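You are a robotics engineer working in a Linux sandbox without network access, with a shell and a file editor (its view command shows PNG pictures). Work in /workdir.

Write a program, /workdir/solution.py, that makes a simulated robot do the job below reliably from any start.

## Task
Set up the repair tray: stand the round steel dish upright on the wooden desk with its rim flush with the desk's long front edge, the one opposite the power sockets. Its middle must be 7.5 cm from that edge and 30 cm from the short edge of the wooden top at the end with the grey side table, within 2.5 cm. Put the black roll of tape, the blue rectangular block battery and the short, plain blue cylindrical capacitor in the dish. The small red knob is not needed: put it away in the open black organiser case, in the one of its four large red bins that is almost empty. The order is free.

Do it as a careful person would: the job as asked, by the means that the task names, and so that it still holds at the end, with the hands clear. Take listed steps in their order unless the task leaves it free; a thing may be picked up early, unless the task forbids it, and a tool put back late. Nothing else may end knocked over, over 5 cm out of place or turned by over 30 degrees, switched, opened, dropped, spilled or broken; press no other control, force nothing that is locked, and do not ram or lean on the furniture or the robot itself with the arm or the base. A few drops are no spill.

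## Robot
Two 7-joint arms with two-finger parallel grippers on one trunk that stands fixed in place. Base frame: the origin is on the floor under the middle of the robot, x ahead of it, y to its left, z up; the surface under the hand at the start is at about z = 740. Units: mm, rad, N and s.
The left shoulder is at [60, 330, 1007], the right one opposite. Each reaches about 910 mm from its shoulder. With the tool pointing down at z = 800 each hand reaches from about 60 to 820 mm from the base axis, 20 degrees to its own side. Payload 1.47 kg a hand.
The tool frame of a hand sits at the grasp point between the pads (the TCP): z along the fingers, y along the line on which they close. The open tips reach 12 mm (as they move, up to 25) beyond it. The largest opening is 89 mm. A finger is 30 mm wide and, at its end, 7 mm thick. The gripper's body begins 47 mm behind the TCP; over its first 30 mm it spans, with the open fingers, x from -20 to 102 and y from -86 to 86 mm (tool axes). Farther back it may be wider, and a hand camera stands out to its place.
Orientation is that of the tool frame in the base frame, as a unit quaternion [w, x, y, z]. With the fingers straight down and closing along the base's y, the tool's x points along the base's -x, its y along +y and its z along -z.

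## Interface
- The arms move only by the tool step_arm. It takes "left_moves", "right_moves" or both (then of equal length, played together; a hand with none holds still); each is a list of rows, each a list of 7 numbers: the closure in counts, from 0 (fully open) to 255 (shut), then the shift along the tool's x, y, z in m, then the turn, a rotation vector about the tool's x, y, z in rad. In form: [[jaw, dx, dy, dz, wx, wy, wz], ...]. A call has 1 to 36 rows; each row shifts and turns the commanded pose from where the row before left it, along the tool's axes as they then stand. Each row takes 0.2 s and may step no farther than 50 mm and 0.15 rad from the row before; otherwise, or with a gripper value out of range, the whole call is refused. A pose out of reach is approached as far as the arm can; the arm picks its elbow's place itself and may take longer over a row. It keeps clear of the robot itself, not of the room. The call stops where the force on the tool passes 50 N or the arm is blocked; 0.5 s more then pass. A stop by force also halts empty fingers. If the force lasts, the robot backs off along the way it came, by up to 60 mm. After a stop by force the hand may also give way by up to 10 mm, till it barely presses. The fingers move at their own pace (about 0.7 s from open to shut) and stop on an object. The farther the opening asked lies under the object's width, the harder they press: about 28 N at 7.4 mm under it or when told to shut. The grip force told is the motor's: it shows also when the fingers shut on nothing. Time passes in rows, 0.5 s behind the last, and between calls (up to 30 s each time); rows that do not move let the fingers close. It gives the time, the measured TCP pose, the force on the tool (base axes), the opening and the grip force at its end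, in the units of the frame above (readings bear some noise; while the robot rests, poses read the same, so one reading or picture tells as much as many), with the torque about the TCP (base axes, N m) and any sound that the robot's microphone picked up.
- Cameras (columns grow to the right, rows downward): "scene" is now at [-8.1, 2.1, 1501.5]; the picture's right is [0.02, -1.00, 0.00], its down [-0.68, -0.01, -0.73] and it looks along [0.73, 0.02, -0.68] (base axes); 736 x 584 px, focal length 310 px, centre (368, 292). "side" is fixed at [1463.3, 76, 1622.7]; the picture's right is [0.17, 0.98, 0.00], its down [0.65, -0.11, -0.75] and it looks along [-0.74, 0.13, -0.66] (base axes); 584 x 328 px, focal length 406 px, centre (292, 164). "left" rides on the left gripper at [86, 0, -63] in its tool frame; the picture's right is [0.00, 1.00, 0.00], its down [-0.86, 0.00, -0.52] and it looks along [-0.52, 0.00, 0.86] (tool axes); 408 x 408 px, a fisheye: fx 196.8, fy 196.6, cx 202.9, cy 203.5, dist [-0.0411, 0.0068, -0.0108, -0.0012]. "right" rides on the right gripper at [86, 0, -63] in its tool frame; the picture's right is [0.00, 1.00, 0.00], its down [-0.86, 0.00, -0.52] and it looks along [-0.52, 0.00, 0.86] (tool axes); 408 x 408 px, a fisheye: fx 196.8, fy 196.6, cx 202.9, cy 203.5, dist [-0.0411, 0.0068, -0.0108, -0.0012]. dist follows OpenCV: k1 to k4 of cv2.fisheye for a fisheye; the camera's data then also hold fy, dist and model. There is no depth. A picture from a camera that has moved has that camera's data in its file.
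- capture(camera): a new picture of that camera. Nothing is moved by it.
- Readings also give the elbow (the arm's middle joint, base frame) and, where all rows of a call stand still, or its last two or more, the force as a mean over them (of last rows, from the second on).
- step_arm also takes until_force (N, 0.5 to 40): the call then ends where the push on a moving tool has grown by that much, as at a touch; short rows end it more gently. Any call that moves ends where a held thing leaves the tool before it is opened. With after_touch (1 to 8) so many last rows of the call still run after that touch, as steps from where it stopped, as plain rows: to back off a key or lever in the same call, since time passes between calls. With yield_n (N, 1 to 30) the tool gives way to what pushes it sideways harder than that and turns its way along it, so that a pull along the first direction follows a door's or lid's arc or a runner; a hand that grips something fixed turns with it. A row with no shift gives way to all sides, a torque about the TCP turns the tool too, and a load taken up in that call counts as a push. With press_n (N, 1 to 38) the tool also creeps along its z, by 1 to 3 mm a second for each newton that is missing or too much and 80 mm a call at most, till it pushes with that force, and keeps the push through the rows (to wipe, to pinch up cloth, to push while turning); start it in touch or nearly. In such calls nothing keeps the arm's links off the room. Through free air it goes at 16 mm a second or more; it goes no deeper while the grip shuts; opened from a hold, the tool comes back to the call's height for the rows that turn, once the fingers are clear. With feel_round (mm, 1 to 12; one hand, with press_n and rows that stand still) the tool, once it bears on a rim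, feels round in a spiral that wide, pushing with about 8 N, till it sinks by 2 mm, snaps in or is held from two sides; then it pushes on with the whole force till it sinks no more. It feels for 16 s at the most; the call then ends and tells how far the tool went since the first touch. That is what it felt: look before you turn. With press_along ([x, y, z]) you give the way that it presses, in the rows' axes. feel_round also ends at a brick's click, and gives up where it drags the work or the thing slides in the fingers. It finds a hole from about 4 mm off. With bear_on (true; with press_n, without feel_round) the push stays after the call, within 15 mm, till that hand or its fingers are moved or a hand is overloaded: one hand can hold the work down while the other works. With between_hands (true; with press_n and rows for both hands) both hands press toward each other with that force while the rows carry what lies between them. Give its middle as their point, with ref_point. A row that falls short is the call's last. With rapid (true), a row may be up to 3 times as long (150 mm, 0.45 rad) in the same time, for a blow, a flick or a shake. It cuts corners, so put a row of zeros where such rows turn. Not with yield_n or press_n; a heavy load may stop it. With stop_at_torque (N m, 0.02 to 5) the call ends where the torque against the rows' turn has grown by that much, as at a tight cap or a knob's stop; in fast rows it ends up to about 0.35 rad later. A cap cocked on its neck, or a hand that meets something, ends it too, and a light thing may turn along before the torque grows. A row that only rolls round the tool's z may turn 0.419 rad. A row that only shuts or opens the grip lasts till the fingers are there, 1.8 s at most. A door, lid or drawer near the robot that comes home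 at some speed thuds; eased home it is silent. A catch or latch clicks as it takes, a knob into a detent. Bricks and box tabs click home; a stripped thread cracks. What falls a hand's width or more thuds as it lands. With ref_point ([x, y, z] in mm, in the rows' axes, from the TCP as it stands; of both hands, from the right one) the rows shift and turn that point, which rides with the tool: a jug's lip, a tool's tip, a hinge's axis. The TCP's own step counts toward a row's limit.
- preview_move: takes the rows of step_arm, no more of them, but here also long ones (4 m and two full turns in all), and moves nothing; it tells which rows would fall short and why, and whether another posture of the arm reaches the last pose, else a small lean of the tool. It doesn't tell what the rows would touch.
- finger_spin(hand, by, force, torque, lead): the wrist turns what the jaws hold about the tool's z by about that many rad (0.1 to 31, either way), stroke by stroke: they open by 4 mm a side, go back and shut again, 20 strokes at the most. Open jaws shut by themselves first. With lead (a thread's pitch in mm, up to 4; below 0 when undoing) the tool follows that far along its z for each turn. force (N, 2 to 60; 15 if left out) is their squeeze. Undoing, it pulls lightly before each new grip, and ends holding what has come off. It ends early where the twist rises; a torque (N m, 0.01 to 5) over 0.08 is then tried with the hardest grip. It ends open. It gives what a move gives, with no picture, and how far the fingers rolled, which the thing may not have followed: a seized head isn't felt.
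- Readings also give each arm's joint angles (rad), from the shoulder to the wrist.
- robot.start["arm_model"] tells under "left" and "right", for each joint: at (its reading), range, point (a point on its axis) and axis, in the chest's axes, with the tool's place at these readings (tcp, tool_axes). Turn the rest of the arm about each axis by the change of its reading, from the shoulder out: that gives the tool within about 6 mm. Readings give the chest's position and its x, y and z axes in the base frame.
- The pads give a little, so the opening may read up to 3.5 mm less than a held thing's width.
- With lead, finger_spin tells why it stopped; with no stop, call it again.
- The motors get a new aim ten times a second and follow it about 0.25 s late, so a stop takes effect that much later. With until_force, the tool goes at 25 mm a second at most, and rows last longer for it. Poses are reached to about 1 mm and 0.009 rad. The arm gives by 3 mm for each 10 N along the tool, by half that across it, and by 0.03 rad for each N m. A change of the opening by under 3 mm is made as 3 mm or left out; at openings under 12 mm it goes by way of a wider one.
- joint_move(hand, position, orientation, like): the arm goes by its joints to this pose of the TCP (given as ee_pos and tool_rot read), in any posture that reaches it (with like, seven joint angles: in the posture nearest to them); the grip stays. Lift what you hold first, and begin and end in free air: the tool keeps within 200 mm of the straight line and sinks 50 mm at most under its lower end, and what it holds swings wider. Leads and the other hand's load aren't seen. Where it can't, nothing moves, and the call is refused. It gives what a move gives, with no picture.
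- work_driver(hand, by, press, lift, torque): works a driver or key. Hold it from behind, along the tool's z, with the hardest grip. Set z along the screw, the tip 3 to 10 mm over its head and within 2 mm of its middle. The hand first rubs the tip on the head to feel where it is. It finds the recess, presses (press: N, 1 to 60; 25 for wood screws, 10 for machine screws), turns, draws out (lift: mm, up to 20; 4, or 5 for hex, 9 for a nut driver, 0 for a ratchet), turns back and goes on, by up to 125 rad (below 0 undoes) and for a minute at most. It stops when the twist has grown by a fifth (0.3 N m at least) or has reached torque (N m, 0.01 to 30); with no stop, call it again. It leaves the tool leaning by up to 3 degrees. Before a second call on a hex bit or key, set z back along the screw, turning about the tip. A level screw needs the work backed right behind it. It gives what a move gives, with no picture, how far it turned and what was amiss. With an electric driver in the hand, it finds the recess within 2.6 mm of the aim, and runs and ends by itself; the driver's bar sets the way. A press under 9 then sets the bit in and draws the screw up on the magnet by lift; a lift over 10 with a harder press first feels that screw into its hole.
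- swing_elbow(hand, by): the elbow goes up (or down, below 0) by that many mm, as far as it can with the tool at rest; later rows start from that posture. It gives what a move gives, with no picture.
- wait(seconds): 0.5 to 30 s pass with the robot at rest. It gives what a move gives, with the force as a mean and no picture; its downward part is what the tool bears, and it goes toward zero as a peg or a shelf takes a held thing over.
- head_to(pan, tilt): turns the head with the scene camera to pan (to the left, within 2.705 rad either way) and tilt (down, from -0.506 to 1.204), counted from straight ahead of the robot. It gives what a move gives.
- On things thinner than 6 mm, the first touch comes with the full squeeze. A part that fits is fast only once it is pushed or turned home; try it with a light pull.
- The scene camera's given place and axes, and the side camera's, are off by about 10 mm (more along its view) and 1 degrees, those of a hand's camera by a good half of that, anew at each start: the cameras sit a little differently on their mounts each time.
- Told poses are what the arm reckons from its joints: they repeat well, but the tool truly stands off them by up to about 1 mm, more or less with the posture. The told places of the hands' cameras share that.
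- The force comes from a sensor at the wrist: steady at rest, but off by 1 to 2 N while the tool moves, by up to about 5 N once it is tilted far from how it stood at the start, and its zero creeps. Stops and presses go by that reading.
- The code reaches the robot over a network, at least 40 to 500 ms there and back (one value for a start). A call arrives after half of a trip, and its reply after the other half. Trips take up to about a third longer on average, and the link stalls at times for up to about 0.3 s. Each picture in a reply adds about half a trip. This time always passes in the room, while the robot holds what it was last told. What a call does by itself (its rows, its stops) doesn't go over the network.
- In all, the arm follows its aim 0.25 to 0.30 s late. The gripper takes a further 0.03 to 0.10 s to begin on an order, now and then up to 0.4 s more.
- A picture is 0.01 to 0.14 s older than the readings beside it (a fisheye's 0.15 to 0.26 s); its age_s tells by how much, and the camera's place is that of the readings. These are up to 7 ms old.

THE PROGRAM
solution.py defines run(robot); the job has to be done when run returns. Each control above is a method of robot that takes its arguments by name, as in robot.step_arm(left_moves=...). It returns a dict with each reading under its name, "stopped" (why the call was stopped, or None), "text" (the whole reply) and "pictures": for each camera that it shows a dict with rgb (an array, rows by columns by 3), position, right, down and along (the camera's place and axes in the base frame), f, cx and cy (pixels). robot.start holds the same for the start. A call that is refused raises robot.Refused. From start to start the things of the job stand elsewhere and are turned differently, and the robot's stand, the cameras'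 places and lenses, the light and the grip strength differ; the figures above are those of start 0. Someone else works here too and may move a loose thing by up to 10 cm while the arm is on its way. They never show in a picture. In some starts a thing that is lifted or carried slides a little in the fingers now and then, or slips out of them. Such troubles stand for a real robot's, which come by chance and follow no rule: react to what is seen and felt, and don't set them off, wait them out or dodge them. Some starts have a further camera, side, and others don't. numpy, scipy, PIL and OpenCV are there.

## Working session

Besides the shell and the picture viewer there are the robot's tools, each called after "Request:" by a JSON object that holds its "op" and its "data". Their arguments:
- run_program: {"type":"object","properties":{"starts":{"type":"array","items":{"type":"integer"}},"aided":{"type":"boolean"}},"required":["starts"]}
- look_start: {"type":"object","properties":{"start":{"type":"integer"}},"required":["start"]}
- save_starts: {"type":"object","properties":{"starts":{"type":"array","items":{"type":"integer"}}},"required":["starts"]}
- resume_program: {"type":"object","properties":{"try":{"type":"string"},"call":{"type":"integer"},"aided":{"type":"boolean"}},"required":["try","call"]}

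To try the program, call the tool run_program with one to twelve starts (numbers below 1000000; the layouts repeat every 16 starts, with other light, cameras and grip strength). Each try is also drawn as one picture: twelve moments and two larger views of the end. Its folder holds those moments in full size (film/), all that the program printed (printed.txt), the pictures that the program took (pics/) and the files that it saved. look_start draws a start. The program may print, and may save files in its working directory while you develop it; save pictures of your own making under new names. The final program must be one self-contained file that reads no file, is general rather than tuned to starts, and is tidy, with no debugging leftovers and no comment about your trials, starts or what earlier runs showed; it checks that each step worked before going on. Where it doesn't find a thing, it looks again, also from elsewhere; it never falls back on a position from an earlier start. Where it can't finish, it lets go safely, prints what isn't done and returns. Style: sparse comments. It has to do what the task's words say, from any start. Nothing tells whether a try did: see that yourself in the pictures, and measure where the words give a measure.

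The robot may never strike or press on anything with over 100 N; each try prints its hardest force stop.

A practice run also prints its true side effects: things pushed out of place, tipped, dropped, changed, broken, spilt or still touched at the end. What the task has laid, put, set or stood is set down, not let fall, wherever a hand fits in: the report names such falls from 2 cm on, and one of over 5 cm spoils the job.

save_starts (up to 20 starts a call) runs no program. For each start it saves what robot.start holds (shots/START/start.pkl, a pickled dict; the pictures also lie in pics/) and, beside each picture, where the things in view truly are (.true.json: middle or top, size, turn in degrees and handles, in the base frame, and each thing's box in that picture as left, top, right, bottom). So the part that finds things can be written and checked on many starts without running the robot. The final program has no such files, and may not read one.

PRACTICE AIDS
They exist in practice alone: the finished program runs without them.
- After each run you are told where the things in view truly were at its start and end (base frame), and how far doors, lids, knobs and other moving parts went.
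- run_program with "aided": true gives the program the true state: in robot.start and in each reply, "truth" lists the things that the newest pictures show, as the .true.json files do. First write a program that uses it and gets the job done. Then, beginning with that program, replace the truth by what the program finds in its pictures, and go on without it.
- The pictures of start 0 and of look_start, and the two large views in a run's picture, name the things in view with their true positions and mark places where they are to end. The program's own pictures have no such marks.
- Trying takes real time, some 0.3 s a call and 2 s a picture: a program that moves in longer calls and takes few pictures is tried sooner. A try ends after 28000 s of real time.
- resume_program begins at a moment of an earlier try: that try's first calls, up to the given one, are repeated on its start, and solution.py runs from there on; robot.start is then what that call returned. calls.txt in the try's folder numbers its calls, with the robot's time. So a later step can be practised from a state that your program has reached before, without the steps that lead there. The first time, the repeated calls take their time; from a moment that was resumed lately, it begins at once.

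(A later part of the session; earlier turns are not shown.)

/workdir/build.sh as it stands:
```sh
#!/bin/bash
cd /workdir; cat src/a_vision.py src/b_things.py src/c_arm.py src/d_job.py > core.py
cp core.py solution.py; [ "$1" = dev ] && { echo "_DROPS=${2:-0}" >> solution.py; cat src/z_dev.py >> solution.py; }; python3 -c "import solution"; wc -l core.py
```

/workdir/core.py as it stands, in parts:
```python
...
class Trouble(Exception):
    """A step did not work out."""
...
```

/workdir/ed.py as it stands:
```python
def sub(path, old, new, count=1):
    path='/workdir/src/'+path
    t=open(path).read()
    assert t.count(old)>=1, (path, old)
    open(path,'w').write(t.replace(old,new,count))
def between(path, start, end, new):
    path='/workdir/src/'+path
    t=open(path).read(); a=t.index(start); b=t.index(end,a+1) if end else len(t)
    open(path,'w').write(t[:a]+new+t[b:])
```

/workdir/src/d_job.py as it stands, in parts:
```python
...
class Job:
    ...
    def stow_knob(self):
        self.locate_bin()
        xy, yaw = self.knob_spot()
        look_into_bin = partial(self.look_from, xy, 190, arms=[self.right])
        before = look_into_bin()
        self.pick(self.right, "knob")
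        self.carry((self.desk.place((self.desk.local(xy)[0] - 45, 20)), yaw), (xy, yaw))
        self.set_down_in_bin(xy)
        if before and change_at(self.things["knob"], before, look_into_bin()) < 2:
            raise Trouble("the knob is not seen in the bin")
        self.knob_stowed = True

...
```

```bash
cd /workdir && grep "find_desk" runs/027_start24/log.txt; grep -B3 -A1 "left the tool" runs/027_start24/log.txt | cut -c1-230 | head -6; grep -B7 -A9 "missed the cap" runs/027_start24/log.txt | grep -v " pic$" | cut -c1-170 | head -16; python3 - <<'E'
from ed import *
sub('d_job.py','''< 2:
            raise Trouble("the knob is not seen''','''< 2.5:
            raise Trouble("the knob is not seen''')
E
sed -n '/def get_bearings/,/def search_desk/p;/def locate_bin/,/def set_down_in_bin/p' src/d_job.py
```

```text
  find_desk (array([ 336.1, -159.6]), np.float64(-0.0), 740.0)
  find_desk None
  find_desk (array([ 348. , -150.1]), np.float64(-0.0), np.float64(740.3))
  #58 116.8s r 475,46,770 y0.74 o18.9 F[-0.1, -0.2, 0.5] 
  #59 117.9s r 474,47,804 y0.74 o18.9 F[-0.3, -0.1, -0.2]  [knob 474,47,782 t1]
  pick right knob w20 o48 room15.0
  #60 123.0s r 728,-357,835 y-0.00 o0.0 F[0.1, 0.2, -0.3] stopped in row 22 (right hand): the held thing left the tool; the commanded pose is now th [knob 709,-292,751 t87]
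! stow_knob right arm: stopped in row 22 (right hand): the held thing left the tool; the commanded pose is now the measured one
> let_go []
> put_in_dish ['capacitor']
  #174 297.9s l 575,146,820 y-1.59 o89.0 F[0.0, 0.0, -0.6] 
  find_on_desk batt@561,18,740 q0.64 e1.1/-7deg | capa@575,148,740 q0.97 e1.0/2deg
  #177 301.2s l 576,149,819 y-1.58 o43.5 F[0.1, 0.0, -0.6] 
  #178 304.1s l 575,149,768 y-1.58 o43.5 F[0.0, 0.1, -0.5]  [capacitor 540,189,748 t106]
  #179 305.8s l 575,149,768 y-1.58 o0.0 F[-0.1, 0.1, -0.6] 
! pick the fingers missed the capacitor (opening 0.0 mm)
! put_in_dish the fingers missed the capacitor (opening 0.0 mm)
> let_go []
  #180 307.3s l 575,149,768 y-1.58 o16.0 F[-0.1, 0.0, -0.4] 
  #181 309.1s l 575,149,855 y-1.58 o16.0 F[-0.1, -0.4, -1.0] 
> survey []
  #182 312.3s l 512,20,967 y0.01 o89.0 F[0.1, -0.2, -0.6] 
  find_on_desk dish@427,151,740 q0.91 e1.5 | batt@560,18,740 q0.94 e1.6/-1deg | capa@539,197,740 q0.93 e1.7/0deg
  #185 317.1s l 361,150,878 y-0.01 o89.0 F[0.1, -0.2, -0.6] 
    def get_bearings(self):
        views = [View(picture) for picture in self.first_pictures.values()]
        self.desk = find_desk(views, 740.0) or self.search_desk()
        views = self.calibration_views(self.left, 100)
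        self.feel_desk(views)
        views = self.calibrate_camera(self.left, views, 100)
        views += self.calibrate_camera(self.right, self.calibration_views(self.right, 0), 0)
        self.desk = self.refine_desk(views)

    def refine_desk(self, views):
        """The desk as the hand cameras show it; they look again from elsewhere while its edges are not clear."""
        for arm, along in ((None, 0), (self.left, -40), (self.right, -70), (self.left, 30)):
            if arm:
                views = views + self.calibration_views(arm, along, 240)
            desk = find_desk(views, self.desk.z)
            if desk and np.linalg.norm(desk.corner - self.desk.corner) < 80:
                return desk
        raise Trouble("the desk's edges are not clear")

    def search_desk(self):
    def locate_bin(self):
        for u, v, yaws in ((340, -130, (2.3, 2.0, 1.6)), (430, -200, (0, 0.5)), (260, -240, (2.3, -2.3, 1.6))):
            view = self.look_from(self.desk.place((u, v)), 260, yaws, [self.right])
            self.bin = view and find_bin(view, self.desk, *CASE_AREA)
            if self.bin:
                return
        raise Trouble("the almost empty bin was not found")

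    def knob_spot(self, aside=0.0):
        """In the bin's near half, which the wires of the next bin leave free."""
        middle, angle, _ = self.bin
        return middle + turn2(angle) @ [-10, aside], angle

    def stow_knob(self):
        self.locate_bin()
        xy, yaw = self.knob_spot()
        look_into_bin = partial(self.look_from, xy, 190, arms=[self.right])
        before = look_into_bin()
        self.pick(self.right, "knob")
        self.carry((self.desk.place((self.desk.local(xy)[0] - 45, 20)), yaw), (xy, yaw))
        self.set_down_in_bin(xy)
        if before and change_at(self.things["knob"], before, look_into_bin()) < 2.5:
            raise Trouble("the knob is not seen in the bin")
        self.knob_stowed = True

    def set_down_in_bin(self, xy):
```

```bash
cd /workdir && ./build.sh && awk 'length>120' solution.py; python3 -m pyflakes solution.py 2>&1 | head -3; python3 - <<'E'
import ast,re
src=open('solution.py').read(); t=ast.parse(src)
names=[n.name for n in ast.walk(t) if isinstance(n,(ast.FunctionDef,ast.ClassDef))]+[x.id for n in t.body if isinstance(n,ast.Assign) for tg in n.targets for x in ast.walk(tg) if isinstance(x,ast.Name)]+[a.asname or a.name for n in t.body if isinstance(n,(ast.Import,ast.ImportFrom)) for a in n.names]
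print('unused:',[n for n in names if len(re.findall(r'\b'+n+r'\b',src))<2])
print([l.strip() for l in src.split('\n') if re.search(r'\bopen\(|pickle|truth|_DROPS|imwrite',l)])
E
grep -n "#" solution.py | grep -v -- "-----"
```

```text
1408 core.py
python3.13: No module named pyflakes
unused: []
[]
309:        # Seen from aside, a standing battery can pass for a lying one.
```

Request:
{"op": "run_program", "data": {"starts": [2012,2013,2014,2015,2016,2017,2018,2019,2020,2021,2022,2023]}}

```text
start 2012: the program ran to its end; ended at 249 s after 139 calls; force stops 0; side effects: none; picture: runs/028_start2012/film.png
truly, at the start (base frame, mm): steel parts dish middle [410.0, 250.0, 761.0], turned -90.0 degrees; electronics desk top [500.0, 520.0, 740.0], turned -90.0 degrees; insulating tape middle [344.0, 70.0, 749.0], turned -6.0 degrees; parts dish top [410.0, 250.0, 754.0], turned -90.0 degrees; block battery middle [294.0, -84.0, 764.0], turned 105.0 degrees; large capacitor middle [285.0, -18.0, 748.0], turned -43.0 degrees; spare knob middle [543.0, -39.0, 748.0], turned 137.0 degrees; front corner bin top [640.0, -361.0, 744.0], turned -90.0 degrees; red probe middle [528.0, 235.0, 745.0], turned -90.0 degrees; push switch bin middle [620.0, -227.0, 765.0], turned -90.0 degrees; black probe middle [570.0, 235.0, 745.0], turned -90.0 degrees; green rechargeable cell middle [546.0, 350.0, 748.0], turned -90.0 degrees; orange rechargeable cell middle [561.0, 350.0, 748.0], turned -90.0 degrees; blue rechargeable cell middle [576.0, 350.0, 748.0], turned -90.0 degrees; cell tray middle [570.0, 350.0, 744.0], turned -90.0 degrees; front case latch middle [667.0, -193.0, 765.0], turned to 178.0 degrees (shut 0.0, open 178.0)
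truly, at the end (base frame, mm): steel parts dish middle [326.0, 149.0, 761.0], turned -89.0 degrees; electronics desk top [500.0, 520.0, 740.0], turned -90.0 degrees; insulating tape middle [308.0, 158.0, 763.0], turned 3.0 degrees; parts dish top [326.0, 149.0, 754.0], turned -89.0 degrees; block battery middle [357.0, 169.0, 778.0], turned -163.0 degrees; large capacitor middle [359.0, 130.0, 762.0], turned -34.0 degrees; spare knob middle [631.0, -361.0, 753.0], turned 48.0 degrees; front corner bin top [640.0, -361.0, 744.0], turned -90.0 degrees; soldering iron middle [556.0, 586.0, 780.0], turned -90.0 degrees; iron stand middle [555.0, 572.0, 763.0], turned -90.0 degrees; green rechargeable cell middle [546.0, 350.0, 748.0], turned -90.0 degrees; tin of brass wool middle [640.0, 565.0, 755.0], turned -90.0 degrees; orange rechargeable cell middle [561.0, 350.0, 748.0], turned -90.0 degrees; blue rechargeable cell middle [576.0, 350.0, 748.0], turned -90.0 degrees; blinker kit board middle [620.0, 415.0, 746.0], turned -90.0 degrees; cell tray middle [570.0, 350.0, 744.0], turned -90.0 degrees
truly, parts that move: front case latch turns from 0 (shut) to 178 (open) degrees: 178 at the start, 178 to 178 on the way, 178 at the end; meter dial turns from 0 (shut) to 270 (open) degrees: 0 at the start, 0 to 0 on the way, 0 at the end; switch plunger slides from 0 (shut) to 2 (open) mm: -0 at the start, -0 to -0 on the way, -0 at the end
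Done; the dish is 1 mm from its place.

start 2013: the program ran to its end; ended at 260 s after 136 calls; force stops 0; side effects: none; picture: runs/028_start2013/film.png
truly, at the start (base frame, mm): steel parts dish middle [410.0, 250.0, 761.0], turned -90.0 degrees; electronics desk top [500.0, 520.0, 740.0], turned -90.0 degrees; insulating tape middle [359.0, 64.0, 749.0], turned 25.0 degrees; parts dish top [410.0, 250.0, 754.0], turned -90.0 degrees; block battery middle [357.0, -131.0, 764.0], turned -107.0 degrees; large capacitor middle [479.0, 87.0, 748.0], turned -60.0 degrees; spare knob middle [294.0, -14.0, 748.0], turned -73.0 degrees; front corner bin top [640.0, -361.0, 744.0], turned -90.0 degrees; red probe middle [528.0, 235.0, 745.0], turned -90.0 degrees; black probe middle [570.0, 235.0, 745.0], turned -90.0 degrees; red test lead middle [540.0, 56.0, 746.0]; black test lead middle [602.0, 122.0, 746.0]; green rechargeable cell middle [546.0, 350.0, 748.0], turned -90.0 degrees; orange rechargeable cell middle [561.0, 350.0, 748.0], turned -90.0 degrees; push switch bin middle [620.0, -227.0, 765.0], turned -90.0 degrees; blue rechargeable cell middle [576.0, 350.0, 748.0], turned -90.0 degrees
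truly, at the end (base frame, mm): steel parts dish middle [326.0, 152.0, 761.0], turned -90.0 degrees; electronics desk top [500.0, 520.0, 740.0], turned -90.0 degrees; insulating tape middle [342.0, 138.0, 763.0], turned 22.0 degrees; parts dish top [326.0, 152.0, 754.0], turned -90.0 degrees; block battery middle [289.0, 141.0, 778.0], turned -10.0 degrees; large capacitor middle [315.0, 190.0, 762.0], turned -60.0 degrees; spare knob middle [629.0, -360.0, 753.0], turned -120.0 degrees; front corner bin top [640.0, -361.0, 744.0], turned -90.0 degrees; soldering iron middle [556.0, 586.0, 780.0], turned -90.0 degrees; iron stand middle [555.0, 572.0, 763.0], turned -90.0 degrees; green rechargeable cell middle [546.0, 350.0, 748.0], turned -90.0 degrees; tin of brass wool middle [640.0, 565.0, 755.0], turned -90.0 degrees; orange rechargeable cell middle [561.0, 350.0, 748.0], turned -90.0 degrees; blue rechargeable cell middle [576.0, 350.0, 748.0], turned -90.0 degrees; blinker kit board middle [620.0, 415.0, 746.0], turned -90.0 degrees; cell tray middle [570.0, 350.0, 744.0], turned -90.0 degrees
truly, parts that move: meter dial turns from 0 (shut) to 270 (open) degrees: 0 at the start, 0 to 0 on the way, 0 at the end; front case latch turns from 0 (shut) to 178 (open) degrees: 178 at the start, 178 to 178 on the way, 178 at the end; switch plunger slides from 0 (shut) to 2 (open) mm: -0 at the start, -0 to -0 on the way, -0 at the end
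Done; the dish is 2 mm from its place.

start 2014: the program ran to its end; ended at 274 s after 145 calls; force stops 0; side effects: none; picture: runs/028_start2014/film.png
truly, at the start (base frame, mm): steel parts dish middle [410.0, 300.0, 761.0], turned -90.0 degrees; electronics desk top [500.0, 570.0, 740.0], turned -90.0 degrees; insulating tape middle [288.0, 136.0, 749.0], turned 15.0 degrees; parts dish top [410.0, 300.0, 754.0], turned -90.0 degrees; block battery middle [443.0, 43.0, 764.0], turned 131.0 degrees; large capacitor middle [319.0, 66.0, 748.0], turned -8.0 degrees; spare knob middle [417.0, 100.0, 748.0], turned -24.0 degrees; front corner bin top [640.0, -311.0, 744.0], turned -90.0 degrees; push switch bin middle [620.0, -177.0, 765.0], turned -90.0 degrees; front case latch middle [667.0, -143.0, 765.0], turned to 178.0 degrees (shut 0.0, open 178.0); red test lead middle [540.0, 106.0, 746.0]; brass potentiometer bin middle [660.0, -177.0, 765.0], turned -90.0 degrees; new carbon filter middle [665.0, -32.0, 745.0], turned -90.0 degrees; meter dial middle [660.0, 105.0, 778.0], turned to 0.0 degrees (shut 0.0, open 270.0); display bin middle [660.0, -231.0, 765.0], turned -90.0 degrees; stepper driver board middle [700.0, -170.0, 764.0], turned -89.0 degrees
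truly, at the end (base frame, mm): steel parts dish middle [326.0, 203.0, 761.0], turned -89.0 degrees; electronics desk top [500.0, 570.0, 740.0], turned -90.0 degrees; insulating tape middle [309.0, 215.0, 763.0], turned 20.0 degrees; parts dish top [326.0, 203.0, 754.0], turned -89.0 degrees; block battery middle [324.0, 166.0, 778.0], turned 118.0 degrees; large capacitor middle [362.0, 194.0, 762.0], turned -25.0 degrees; spare knob middle [629.0, -310.0, 753.0], turned -105.0 degrees; front corner bin top [640.0, -311.0, 744.0], turned -90.0 degrees; soldering iron middle [556.0, 636.0, 780.0], turned -90.0 degrees; iron stand middle [555.0, 622.0, 763.0], turned -90.0 degrees; green rechargeable cell middle [546.0, 400.0, 748.0], turned -90.0 degrees; orange rechargeable cell middle [561.0, 400.0, 748.0], turned -90.0 degrees; blue rechargeable cell middle [576.0, 400.0, 748.0], turned -90.0 degrees; cell tray middle [570.0, 400.0, 744.0], turned -90.0 degrees; blinker kit board middle [620.0, 465.0, 746.0], turned -90.0 degrees; purple rechargeable cell middle [591.0, 400.0, 748.0], turned -90.0 degrees
truly, parts that move: front case latch turns from 0 (shut) to 178 (open) degrees: 178 at the start, 178 to 178 on the way, 178 at the end; meter dial turns from 0 (shut) to 270 (open) degrees: 0 at the start, 0 to 0 on the way, 0 at the end; switch plunger slides from 0 (shut) to 2 (open) mm: -0 at the start, -0 to -0 on the way, -0 at the end
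Trouble: the fingers missed the tape (opening 0.0 mm)
Done; the dish is 3 mm from its place.

start 2015: the program ran to its end; ended at 234 s after 133 calls; force stops 0; side effects: none; picture: runs/028_start2015/film.png
truly, at the start (base frame, mm): steel parts dish middle [460.0, 300.0, 761.0], turned -90.0 degrees; electronics desk top [550.0, 570.0, 740.0], turned -90.0 degrees; insulating tape middle [465.0, 97.0, 749.0], turned 101.0 degrees; parts dish top [460.0, 300.0, 754.0], turned -90.0 degrees; block battery middle [623.0, -7.0, 764.0], turned 172.0 degrees; large capacitor middle [458.0, 6.0, 748.0], turned 146.0 degrees; spare knob middle [385.0, -25.0, 748.0], turned 148.0 degrees; front corner bin top [690.0, -311.0, 744.0], turned -90.0 degrees; push switch bin middle [670.0, -177.0, 765.0], turned -90.0 degrees; red probe middle [578.0, 285.0, 745.0], turned -90.0 degrees; brass potentiometer bin middle [710.0, -177.0, 765.0], turned -90.0 degrees; front case latch middle [717.0, -143.0, 765.0], turned to 178.0 degrees (shut 0.0, open 178.0); black probe middle [620.0, 285.0, 745.0], turned -90.0 degrees; green rechargeable cell middle [596.0, 400.0, 748.0], turned -90.0 degrees; display bin middle [710.0, -231.0, 765.0], turned -90.0 degrees; orange rechargeable cell middle [611.0, 400.0, 748.0], turned -90.0 degrees
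truly, at the end (base frame, mm): steel parts dish middle [375.0, 201.0, 761.0], turned -88.0 degrees; electronics desk top [550.0, 570.0, 740.0], turned -90.0 degrees; insulating tape middle [390.0, 186.0, 763.0], turned 105.0 degrees; parts dish top [375.0, 201.0, 754.0], turned -88.0 degrees; block battery middle [338.0, 189.0, 778.0], turned 168.0 degrees; large capacitor middle [347.0, 227.0, 762.0], turned 131.0 degrees; front corner bin top [690.0, -311.0, 744.0], turned -90.0 degrees; soldering iron middle [606.0, 636.0, 780.0], turned -90.0 degrees; iron stand middle [605.0, 622.0, 763.0], turned -90.0 degrees; green rechargeable cell middle [596.0, 400.0, 748.0], turned -90.0 degrees; orange rechargeable cell middle [611.0, 400.0, 748.0], turned -90.0 degrees; blue rechargeable cell middle [626.0, 400.0, 748.0], turned -90.0 degrees; cell tray middle [620.0, 400.0, 744.0], turned -90.0 degrees; purple rechargeable cell middle [641.0, 400.0, 748.0], turned -90.0 degrees; blinker kit board middle [670.0, 465.0, 746.0], turned -90.0 degrees; tin of brass wool middle [690.0, 615.0, 755.0], turned -90.0 degrees
truly, parts that move: front case latch turns from 0 (shut) to 178 (open) degrees: 178 at the start, 178 to 178 on the way, 178 at the end; meter dial turns from 0 (shut) to 270 (open) degrees: 0 at the start, 0 to 0 on the way, 0 at the end; switch plunger slides from 0 (shut) to 2 (open) mm: -0 at the start, -0 to -0 on the way, -0 at the end
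Done; the dish is 1 mm from its place.

start 2016: the program ran to its end; ended at 262 s after 138 calls; force stops 0; side effects: none; picture: runs/028_start2016/film.png
truly, at the start (base frame, mm): steel parts dish middle [510.0, 350.0, 761.0], turned -90.0 degrees; electronics desk top [600.0, 620.0, 740.0], turned -90.0 degrees; insulating tape middle [547.0, 228.0, 749.0], turned -83.0 degrees; parts dish top [510.0, 350.0, 754.0], turned -90.0 degrees; block battery middle [411.0, 137.0, 764.0], turned -174.0 degrees; large capacitor middle [538.0, 77.0, 748.0], turned -98.0 degrees; spare knob middle [652.0, 64.0, 748.0], turned 22.0 degrees; front corner bin top [740.0, -261.0, 744.0], turned -90.0 degrees; red probe middle [628.0, 335.0, 745.0], turned -90.0 degrees
truly, at the end (base frame, mm): steel parts dish middle [425.0, 252.0, 761.0], turned -91.0 degrees; electronics desk top [600.0, 620.0, 740.0], turned -90.0 degrees; insulating tape middle [440.0, 236.0, 763.0], turned -88.0 degrees; parts dish top [425.0, 252.0, 754.0], turned -91.0 degrees; block battery middle [389.0, 242.0, 778.0], turned 180.0 degrees; large capacitor middle [420.0, 270.0, 762.0], turned 127.0 degrees; spare knob middle [729.0, -260.0, 753.0], turned -81.0 degrees; front corner bin top [740.0, -261.0, 744.0], turned -90.0 degrees; green rechargeable cell middle [646.0, 450.0, 748.0], turned -90.0 degrees; soldering iron middle [656.0, 686.0, 780.0], turned -90.0 degrees; orange rechargeable cell middle [661.0, 450.0, 748.0], turned -90.0 degrees; iron stand middle [655.0, 672.0, 763.0], turned -90.0 degrees; cell tray middle [670.0, 450.0, 744.0], turned -90.0 degrees; blue rechargeable cell middle [676.0, 450.0, 748.0], turned -90.0 degrees; purple rechargeable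 cell middle [691.0, 450.0, 748.0], turned -90.0 degrees; red probe middle [628.0, 335.0, 745.0], turned -90.0 degrees
truly, parts that move: meter dial turns from 0 (shut) to 270 (open) degrees: 0 at the start, 0 to 0 on the way, 0 at the end; switch plunger slides from 0 (shut) to 2 (open) mm: -0 at the start, -0 to -0 on the way, -0 at the end; front case latch turns from 0 (shut) to 178 (open) degrees: 178 at the start, 178 to 178 on the way, 178 at the end
Done; the dish is 1 mm from its place.

start 2017: the program ran to its end; ended at 252 s after 156 calls; force stops 0; side effects: none; picture: runs/028_start2017/film.png
truly, at the start (base frame, mm): steel parts dish middle [510.0, 350.0, 761.0], turned -90.0 degrees; electronics desk top [600.0, 620.0, 740.0], turned -90.0 degrees; insulating tape middle [481.0, 208.0, 749.0], turned 168.0 degrees; parts dish top [510.0, 350.0, 754.0], turned -90.0 degrees; block battery middle [547.0, 38.0, 764.0], turned 134.0 degrees; large capacitor middle [427.0, 93.0, 748.0], turned -36.0 degrees; spare knob middle [392.0, 18.0, 748.0], turned 68.0 degrees; front corner bin top [740.0, -261.0, 744.0], turned -90.0 degrees; red probe middle [628.0, 335.0, 745.0], turned -90.0 degrees; green rechargeable cell middle [646.0, 450.0, 748.0], turned -90.0 degrees; black probe middle [670.0, 335.0, 745.0], turned -90.0 degrees; orange rechargeable cell middle [661.0, 450.0, 748.0], turned -90.0 degrees; blue rechargeable cell middle [676.0, 450.0, 748.0], turned -90.0 degrees; cell tray middle [670.0, 450.0, 744.0], turned -90.0 degrees; push switch bin middle [720.0, -127.0, 765.0], turned -90.0 degrees; purple rechargeable cell middle [691.0, 450.0, 748.0], turned -90.0 degrees
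truly, at the end (base frame, mm): steel parts dish middle [424.0, 249.0, 761.0], turned -90.0 degrees; electronics desk top [600.0, 620.0, 740.0], turned -90.0 degrees; insulating tape middle [407.0, 266.0, 763.0], turned 170.0 degrees; parts dish top [424.0, 249.0, 754.0], turned -90.0 degrees; block battery middle [421.0, 211.0, 778.0], turned 102.0 degrees; large capacitor middle [466.0, 255.0, 762.0], turned -27.0 degrees; front corner bin top [740.0, -261.0, 744.0], turned -90.0 degrees; green rechargeable cell middle [646.0, 450.0, 748.0], turned -90.0 degrees; soldering iron middle [656.0, 686.0, 780.0], turned -90.0 degrees; orange rechargeable cell middle [661.0, 450.0, 748.0], turned -90.0 degrees; iron stand middle [655.0, 672.0, 763.0], turned -90.0 degrees; cell tray middle [670.0, 450.0, 744.0], turned -90.0 degrees; blue rechargeable cell middle [676.0, 450.0, 748.0], turned -90.0 degrees; purple rechargeable cell middle [691.0, 450.0, 748.0], turned -90.0 degrees; red probe middle [628.0, 335.0, 745.0], turned -90.0 degrees
truly, parts that move: meter dial turns from 0 (shut) to 270 (open) degrees: 0 at the start, 0 to 0 on the way, 0 at the end; front case latch turns from 0 (shut) to 178 (open) degrees: 178 at the start, 178 to 178 on the way, 178 at the end; switch plunger slides from 0 (shut) to 2 (open) mm: -0 at the start, -0 to -0 on the way, -0 at the end
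Done; the dish is 2 mm from its place.

start 2018: the program ran to its end; ended at 266 s after 147 calls; force stops 0; side effects: none; picture: runs/028_start2018/film.png
truly, at the start (base frame, mm): steel parts dish middle [410.0, 350.0, 761.0], turned -90.0 degrees; electronics desk top [500.0, 620.0, 740.0], turned -90.0 degrees; insulating tape middle [364.0, 90.0, 749.0], turned -12.0 degrees; parts dish top [410.0, 350.0, 754.0], turned -90.0 degrees; block battery middle [442.0, 108.0, 764.0], turned 65.0 degrees; large capacitor middle [485.0, 130.0, 748.0], turned -159.0 degrees; spare knob middle [288.0, 36.0, 748.0], turned -135.0 degrees; front corner bin top [640.0, -261.0, 744.0], turned -90.0 degrees; green rechargeable cell middle [546.0, 450.0, 748.0], turned -90.0 degrees; red probe middle [528.0, 335.0, 745.0], turned -90.0 degrees; orange rechargeable cell middle [561.0, 450.0, 748.0], turned -90.0 degrees; blue rechargeable cell middle [576.0, 450.0, 748.0], turned -90.0 degrees; cell tray middle [570.0, 450.0, 744.0], turned -90.0 degrees; black probe middle [570.0, 335.0, 745.0], turned -90.0 degrees; purple rechargeable cell middle [591.0, 450.0, 748.0], turned -90.0 degrees; push switch bin middle [620.0, -127.0, 765.0], turned -90.0 degrees
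truly, at the end (base frame, mm): steel parts dish middle [327.0, 252.0, 761.0], turned -88.0 degrees; electronics desk top [500.0, 620.0, 740.0], turned -90.0 degrees; insulating tape middle [311.0, 262.0, 763.0], turned -5.0 degrees; parts dish top [327.0, 252.0, 754.0], turned -88.0 degrees; block battery middle [334.0, 214.0, 778.0], turned 112.0 degrees; large capacitor middle [360.0, 231.0, 762.0], turned 147.0 degrees; spare knob middle [629.0, -261.0, 753.0], turned 180.0 degrees; front corner bin top [640.0, -261.0, 744.0], turned -90.0 degrees; green rechargeable cell middle [546.0, 450.0, 748.0], turned -90.0 degrees; soldering iron middle [556.0, 686.0, 780.0], turned -90.0 degrees; orange rechargeable cell middle [561.0, 450.0, 748.0], turned -90.0 degrees; blue rechargeable cell middle [576.0, 450.0, 748.0], turned -90.0 degrees; cell tray middle [570.0, 450.0, 744.0], turned -90.0 degrees; iron stand middle [555.0, 672.0, 763.0], turned -90.0 degrees; purple rechargeable cell middle [591.0, 450.0, 748.0], turned -90.0 degrees; blinker kit board middle [620.0, 515.0, 746.0], turned -90.0 degrees
truly, parts that move: meter dial turns from 0 (shut) to 270 (open) degrees: 0 at the start, 0 to 0 on the way, 0 at the end; front case latch turns from 0 (shut) to 178 (open) degrees: 178 at the start, 178 to 178 on the way, 178 at the end; switch plunger slides from 0 (shut) to 2 (open) mm: -0 at the start, -0 to -0 on the way, -0 at the end
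Trouble: the fingers missed the knob (opening 0.0 mm)
Done; the dish is 3 mm from its place.

start 2019: the program ran to its end; ended at 257 s after 152 calls; force stops 0; side effects: none; picture: runs/028_start2019/film.png
truly, at the start (base frame, mm): steel parts dish middle [510.0, 300.0, 761.0], turned -90.0 degrees; electronics desk top [600.0, 570.0, 740.0], turned -90.0 degrees; insulating tape middle [412.0, 53.0, 749.0], turned 175.0 degrees; parts dish top [510.0, 300.0, 754.0], turned -90.0 degrees; block battery middle [585.0, 148.0, 764.0], turned -4.0 degrees; large capacitor middle [540.0, 92.0, 748.0], turned -109.0 degrees; spare knob middle [386.0, -73.0, 748.0], turned -9.0 degrees; front corner bin top [740.0, -311.0, 744.0], turned -90.0 degrees; red probe middle [628.0, 285.0, 745.0], turned -90.0 degrees; green rechargeable cell middle [646.0, 400.0, 748.0], turned -90.0 degrees; orange rechargeable cell middle [661.0, 400.0, 748.0], turned -90.0 degrees; black probe middle [670.0, 285.0, 745.0], turned -90.0 degrees; blue rechargeable cell middle [676.0, 400.0, 748.0], turned -90.0 degrees; cell tray middle [670.0, 400.0, 744.0], turned -90.0 degrees; purple rechargeable cell middle [691.0, 400.0, 748.0], turned -90.0 degrees; push switch bin middle [720.0, -177.0, 765.0], turned -90.0 degrees
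truly, at the end (base frame, mm): steel parts dish middle [425.0, 200.0, 761.0], turned -88.0 degrees; electronics desk top [600.0, 570.0, 740.0], turned -90.0 degrees; insulating tape middle [413.0, 215.0, 763.0], turned 177.0 degrees; parts dish top [425.0, 200.0, 754.0], turned -88.0 degrees; block battery middle [461.0, 206.0, 778.0], turned -2.0 degrees; large capacitor middle [450.0, 171.0, 762.0], turned -53.0 degrees; spare knob middle [730.0, -310.0, 753.0], turned -99.0 degrees; front corner bin top [740.0, -311.0, 744.0], turned -90.0 degrees; soldering iron middle [656.0, 636.0, 780.0], turned -90.0 degrees; iron stand middle [655.0, 622.0, 763.0], turned -90.0 degrees; green rechargeable cell middle [646.0, 400.0, 748.0], turned -90.0 degrees; orange rechargeable cell middle [661.0, 400.0, 748.0], turned -90.0 degrees; cell tray middle [670.0, 400.0, 744.0], turned -90.0 degrees; blue rechargeable cell middle [676.0, 400.0, 748.0], turned -90.0 degrees; purple rechargeable cell middle [691.0, 400.0, 748.0], turned -90.0 degrees
truly, parts that move: meter dial turns from 0 (shut) to 270 (open) degrees: 0 at the start, 0 to 0 on the way, 0 at the end; switch plunger slides from 0 (shut) to 2 (open) mm: -0 at the start, -0 to -0 on the way, -0 at the end
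Trouble: right arm: stopped in row 9 (right hand): the held thing left the tool; the commanded pose is now the measured one
Done; the dish is 2 mm from its place.

start 2020: the program ran to its end; ended at 295 s after 140 calls; force stops 0; side effects: none; picture: runs/028_start2020/film.png
truly, at the start (base frame, mm): steel parts dish middle [460.0, 250.0, 761.0], turned -90.0 degrees; electronics desk top [550.0, 520.0, 740.0], turned -90.0 degrees; insulating tape middle [356.0, 49.0, 749.0], turned 178.0 degrees; parts dish top [460.0, 250.0, 754.0], turned -90.0 degrees; block battery middle [593.0, -79.0, 764.0], turned 36.0 degrees; large capacitor middle [473.0, 23.0, 748.0], turned 107.0 degrees; spare knob middle [418.0, -107.0, 748.0], turned -55.0 degrees; front corner bin top [690.0, -361.0, 744.0], turned -90.0 degrees; red probe middle [578.0, 235.0, 745.0], turned -90.0 degrees; black probe middle [620.0, 235.0, 745.0], turned -90.0 degrees; green rechargeable cell middle [596.0, 350.0, 748.0], turned -90.0 degrees; orange rechargeable cell middle [611.0, 350.0, 748.0], turned -90.0 degrees; red test lead middle [590.0, 56.0, 746.0]; blue rechargeable cell middle [626.0, 350.0, 748.0], turned -90.0 degrees; cell tray middle [620.0, 350.0, 744.0], turned -90.0 degrees; black test lead middle [652.0, 122.0, 746.0]
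truly, at the end (base frame, mm): steel parts dish middle [377.0, 152.0, 761.0], turned -89.0 degrees; electronics desk top [550.0, 520.0, 740.0], turned -90.0 degrees; insulating tape middle [393.0, 137.0, 763.0], turned -178.0 degrees; parts dish top [377.0, 152.0, 754.0], turned -89.0 degrees; block battery middle [340.0, 140.0, 778.0], turned 11.0 degrees; large capacitor middle [346.0, 174.0, 762.0], turned 137.0 degrees; spare knob middle [680.0, -361.0, 753.0], turned -87.0 degrees; front corner bin top [690.0, -361.0, 744.0], turned -90.0 degrees; soldering iron middle [606.0, 586.0, 780.0], turned -90.0 degrees; iron stand middle [605.0, 572.0, 763.0], turned -90.0 degrees; green rechargeable cell middle [596.0, 350.0, 748.0], turned -90.0 degrees; orange rechargeable cell middle [611.0, 350.0, 748.0], turned -90.0 degrees; tin of brass wool middle [690.0, 565.0, 755.0], turned -90.0 degrees; blue rechargeable cell middle [626.0, 350.0, 748.0], turned -90.0 degrees; cell tray middle [620.0, 350.0, 744.0], turned -90.0 degrees; blinker kit board middle [670.0, 415.0, 746.0], turned -90.0 degrees
truly, parts that move: meter dial turns from 0 (shut) to 270 (open) degrees: 0 at the start, 0 to 0 on the way, 0 at the end; switch plunger slides from 0 (shut) to 2 (open) mm: -0 at the start, -0 to -0 on the way, -0 at the end
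Done; the dish is 2 mm from its place.

start 2021: the program ran to its end; ended at 234 s after 136 calls; force stops 0; side effects: none; picture: runs/028_start2021/film.png
truly, at the start (base frame, mm): steel parts dish middle [460.0, 300.0, 761.0], turned -90.0 degrees; electronics desk top [550.0, 570.0, 740.0], turned -90.0 degrees; insulating tape middle [384.0, 90.0, 749.0], turned -61.0 degrees; parts dish top [460.0, 300.0, 754.0], turned -90.0 degrees; block battery middle [411.0, -8.0, 764.0], turned 19.0 degrees; large capacitor middle [538.0, 69.0, 748.0], turned -45.0 degrees; spare knob middle [517.0, 114.0, 748.0], turned -158.0 degrees; front corner bin top [690.0, -311.0, 744.0], turned -90.0 degrees; push switch bin middle [670.0, -177.0, 765.0], turned -90.0 degrees; red probe middle [578.0, 285.0, 745.0], turned -90.0 degrees; red test lead middle [590.0, 106.0, 746.0]; front case latch middle [717.0, -143.0, 765.0], turned to 178.0 degrees (shut 0.0, open 178.0); brass potentiometer bin middle [710.0, -177.0, 765.0], turned -90.0 degrees; black probe middle [620.0, 285.0, 745.0], turned -90.0 degrees; new carbon filter middle [715.0, -32.0, 745.0], turned -90.0 degrees; display bin middle [710.0, -231.0, 765.0], turned -90.0 degrees
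truly, at the end (base frame, mm): steel parts dish middle [376.0, 202.0, 761.0], turned -90.0 degrees; electronics desk top [550.0, 570.0, 740.0], turned -90.0 degrees; insulating tape middle [392.0, 187.0, 763.0], turned -60.0 degrees; parts dish top [376.0, 202.0, 754.0], turned -90.0 degrees; block battery middle [375.0, 240.0, 778.0], turned 13.0 degrees; large capacitor middle [344.0, 220.0, 762.0], turned -22.0 degrees; spare knob middle [680.0, -309.0, 753.0], turned 129.0 degrees; front corner bin top [690.0, -311.0, 744.0], turned -90.0 degrees; soldering iron middle [606.0, 636.0, 780.0], turned -90.0 degrees; iron stand middle [605.0, 622.0, 763.0], turned -90.0 degrees; green rechargeable cell middle [596.0, 400.0, 748.0], turned -90.0 degrees; orange rechargeable cell middle [611.0, 400.0, 748.0], turned -90.0 degrees; blue rechargeable cell middle [626.0, 400.0, 748.0], turned -90.0 degrees; cell tray middle [620.0, 400.0, 744.0], turned -90.0 degrees; purple rechargeable cell middle [641.0, 400.0, 748.0], turned -90.0 degrees; blinker kit board middle [670.0, 465.0, 746.0], turned -90.0 degrees
truly, parts that move: front case latch turns from 0 (shut) to 178 (open) degrees: 178 at the start, 178 to 178 on the way, 178 at the end; meter dial turns from 0 (shut) to 270 (open) degrees: 0 at the start, 0 to 0 on the way, 0 at the end; switch plunger slides from 0 (shut) to 2 (open) mm: -0 at the start, -0 to -0 on the way, -0 at the end
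Done; the dish is 2 mm from its place.

start 2022: the program ran to its end; ended at 249 s after 133 calls; force stops 0; side effects: none; picture: runs/028_start2022/film.png
truly, at the start (base frame, mm): steel parts dish middle [510.0, 350.0, 761.0], turned -90.0 degrees; electronics desk top [600.0, 620.0, 740.0], turned -90.0 degrees; insulating tape middle [396.0, 112.0, 749.0], turned -106.0 degrees; parts dish top [510.0, 350.0, 754.0], turned -90.0 degrees; block battery middle [431.0, 40.0, 764.0], turned 136.0 degrees; large capacitor middle [519.0, 93.0, 748.0], turned 157.0 degrees; spare knob middle [360.0, 11.0, 748.0], turned -137.0 degrees; front corner bin top [740.0, -261.0, 744.0], turned -90.0 degrees; green rechargeable cell middle [646.0, 450.0, 748.0], turned -90.0 degrees; orange rechargeable cell middle [661.0, 450.0, 748.0], turned -90.0 degrees; red probe middle [628.0, 335.0, 745.0], turned -90.0 degrees; blue rechargeable cell middle [676.0, 450.0, 748.0], turned -90.0 degrees; cell tray middle [670.0, 450.0, 744.0], turned -90.0 degrees; purple rechargeable cell middle [691.0, 450.0, 748.0], turned -90.0 degrees; black probe middle [670.0, 335.0, 745.0], turned -90.0 degrees; push switch bin middle [720.0, -127.0, 765.0], turned -90.0 degrees
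truly, at the end (base frame, mm): steel parts dish middle [426.0, 250.0, 761.0], turned -90.0 degrees; electronics desk top [600.0, 620.0, 740.0], turned -90.0 degrees; insulating tape middle [435.0, 230.0, 763.0], turned -103.0 degrees; parts dish top [426.0, 250.0, 754.0], turned -90.0 degrees; block battery middle [452.0, 278.0, 778.0], turned 67.0 degrees; large capacitor middle [408.0, 283.0, 762.0], turned -53.0 degrees; spare knob middle [731.0, -261.0, 753.0], turned 178.0 degrees; front corner bin top [740.0, -261.0, 744.0], turned -90.0 degrees; green rechargeable cell middle [646.0, 450.0, 748.0], turned -90.0 degrees; soldering iron middle [656.0, 686.0, 780.0], turned -90.0 degrees; orange rechargeable cell middle [661.0, 450.0, 748.0], turned -90.0 degrees; iron stand middle [655.0, 672.0, 763.0], turned -90.0 degrees; cell tray middle [670.0, 450.0, 744.0], turned -90.0 degrees; blue rechargeable cell middle [676.0, 450.0, 748.0], turned -90.0 degrees; purple rechargeable cell middle [691.0, 450.0, 748.0], turned -90.0 degrees; red probe middle [628.0, 335.0, 745.0], turned -90.0 degrees
truly, parts that move: meter dial turns from 0 (shut) to 270 (open) degrees: 0 at the start, 0 to 0 on the way, 0 at the end; switch plunger slides from 0 (shut) to 2 (open) mm: -0 at the start, -0 to -0 on the way, -0 at the end
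Done; the dish is 2 mm from its place.

start 2023: the program ran to its end; ended at 233 s after 136 calls; force stops 0; side effects: none; picture: runs/028_start2023/film.png
truly, at the start (base frame, mm): steel parts dish middle [510.0, 350.0, 761.0], turned -90.0 degrees; electronics desk top [600.0, 620.0, 740.0], turned -90.0 degrees; insulating tape middle [409.0, 187.0, 749.0], turned 147.0 degrees; parts dish top [510.0, 350.0, 754.0], turned -90.0 degrees; block battery middle [427.0, 28.0, 764.0], turned -134.0 degrees; large capacitor middle [557.0, 139.0, 748.0], turned -19.0 degrees; spare knob middle [471.0, 98.0, 748.0], turned -157.0 degrees; front corner bin top [740.0, -261.0, 744.0], turned -90.0 degrees; red probe middle [628.0, 335.0, 745.0], turned -90.0 degrees; green rechargeable cell middle [646.0, 450.0, 748.0], turned -90.0 degrees; black probe middle [670.0, 335.0, 745.0], turned -90.0 degrees; orange rechargeable cell middle [661.0, 450.0, 748.0], turned -90.0 degrees; red test lead middle [640.0, 156.0, 746.0]
truly, at the end (base frame, mm): steel parts dish middle [425.0, 250.0, 761.0], turned -88.0 degrees; electronics desk top [600.0, 620.0, 740.0], turned -90.0 degrees; insulating tape middle [403.0, 255.0, 763.0], turned 140.0 degrees; parts dish top [425.0, 250.0, 754.0], turned -88.0 degrees; block battery middle [445.0, 283.0, 778.0], turned -142.0 degrees; large capacitor middle [463.0, 248.0, 762.0], turned -13.0 degrees; spare knob middle [732.0, -261.0, 753.0], turned 178.0 degrees; front corner bin top [740.0, -260.0, 744.0], turned -90.0 degrees; green rechargeable cell middle [646.0, 450.0, 748.0], turned -90.0 degrees; soldering iron middle [656.0, 686.0, 780.0], turned -90.0 degrees; orange rechargeable cell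 middle [661.0, 450.0, 748.0], turned -90.0 degrees; iron stand middle [655.0, 672.0, 763.0], turned -90.0 degrees; cell tray middle [670.0, 450.0, 744.0], turned -90.0 degrees; blue rechargeable cell middle [676.0, 450.0, 748.0], turned -90.0 degrees; purple rechargeable cell middle [691.0, 450.0, 748.0], turned -90.0 degrees; red probe middle [628.0, 335.0, 745.0], turned -90.0 degrees
truly, parts that move: meter dial turns from 0 (shut) to 270 (open) degrees: 0 at the start, 0 to 0 on the way, 0 at the end; switch plunger slides from 0 (shut) to 2 (open) mm: -0 at the start, -0 to -0 on the way, -0 at the end
Done; the dish is 0 mm from its place.
```

```bash
cd /workdir; wc -l solution.py; ls runs | tail -14; for s in 2015 2017; do echo == $s; ls runs/028_start$s; ls runs/028_start$s/pics | grep png | tr '\n' ' '; echo; cat runs/028_start$s/printed.txt | head -60; done
```

```text
1408 solution.py
026_start24
027_start24
028_start2012
028_start2013
028_start2014
028_start2015
028_start2016
028_start2017
028_start2018
028_start2019
028_start2020
028_start2021
028_start2022
028_start2023
== 2015
calls.txt
film
film.png
pics
printed.txt
solution.py
000_left.png 000_right.png 000_scene.png 000_side.png 006_left.png 010_left.png 013_left.png 017_left.png 025_right.png 029_right.png 032_right.png 036_right.png 040_right.png 044_right.png 048_right.png 052_right.png 061_right.png 070_right.png 073_right.png 078_left.png 092_left.png 095_left.png 103_left.png 112_left.png 115_left.png 119_left.png 127_left.png 135_left.png 138_left.png 141_left.png 149_left.png 157_left.png 161_left.png 
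Done; the dish is 1 mm from its place.
== 2017
calls.txt
film
film.png
pics
printed.txt
solution.py
000_left.png 000_right.png 000_scene.png 000_side.png 005_left.png 009_left.png 012_left.png 016_left.png 026_right.png 030_right.png 033_right.png 037_right.png 041_right.png 044_right.png 048_right.png 052_right.png 056_right.png 065_right.png 074_right.png 077_right.png 081_right.png 086_left.png 094_left.png 103_left.png 106_left.png 109_left.png 113_left.png 116_left.png 130_left.png 133_left.png 137_left.png 140_left.png 148_left.png 156_left.png 159_left.png 163_left.png 166_left.png 174_left.png 182_left.png 185_left.png 
Done; the dish is 2 mm from its place.
```

```bash
cd /workdir; cmp solution.py runs/028_start2015/solution.py && echo same; python3 - <<'E'
from PIL import Image, ImageDraw
import glob
for s,names in ((2015,['040','044','048','052','061','070','073']),(2017,['044','048','052','056','065','074','077','081'])):
    ims=[Image.open(f'runs/028_start{s}/pics/{n}_right.png').convert('RGB') for n in names]
    W=Image.new('RGB',(408*4,408*2))
    for i,(im,n) in enumerate(zip(ims,names)):
        ImageDraw.Draw(im).text((4,4),f'{s} {n}',fill=(255,255,0))
        W.paste(im,(408*(i%4),408*(i//4)))
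    W.save(f'/tmp/knobcheck_{s}.png')
E
```

```text
same
```

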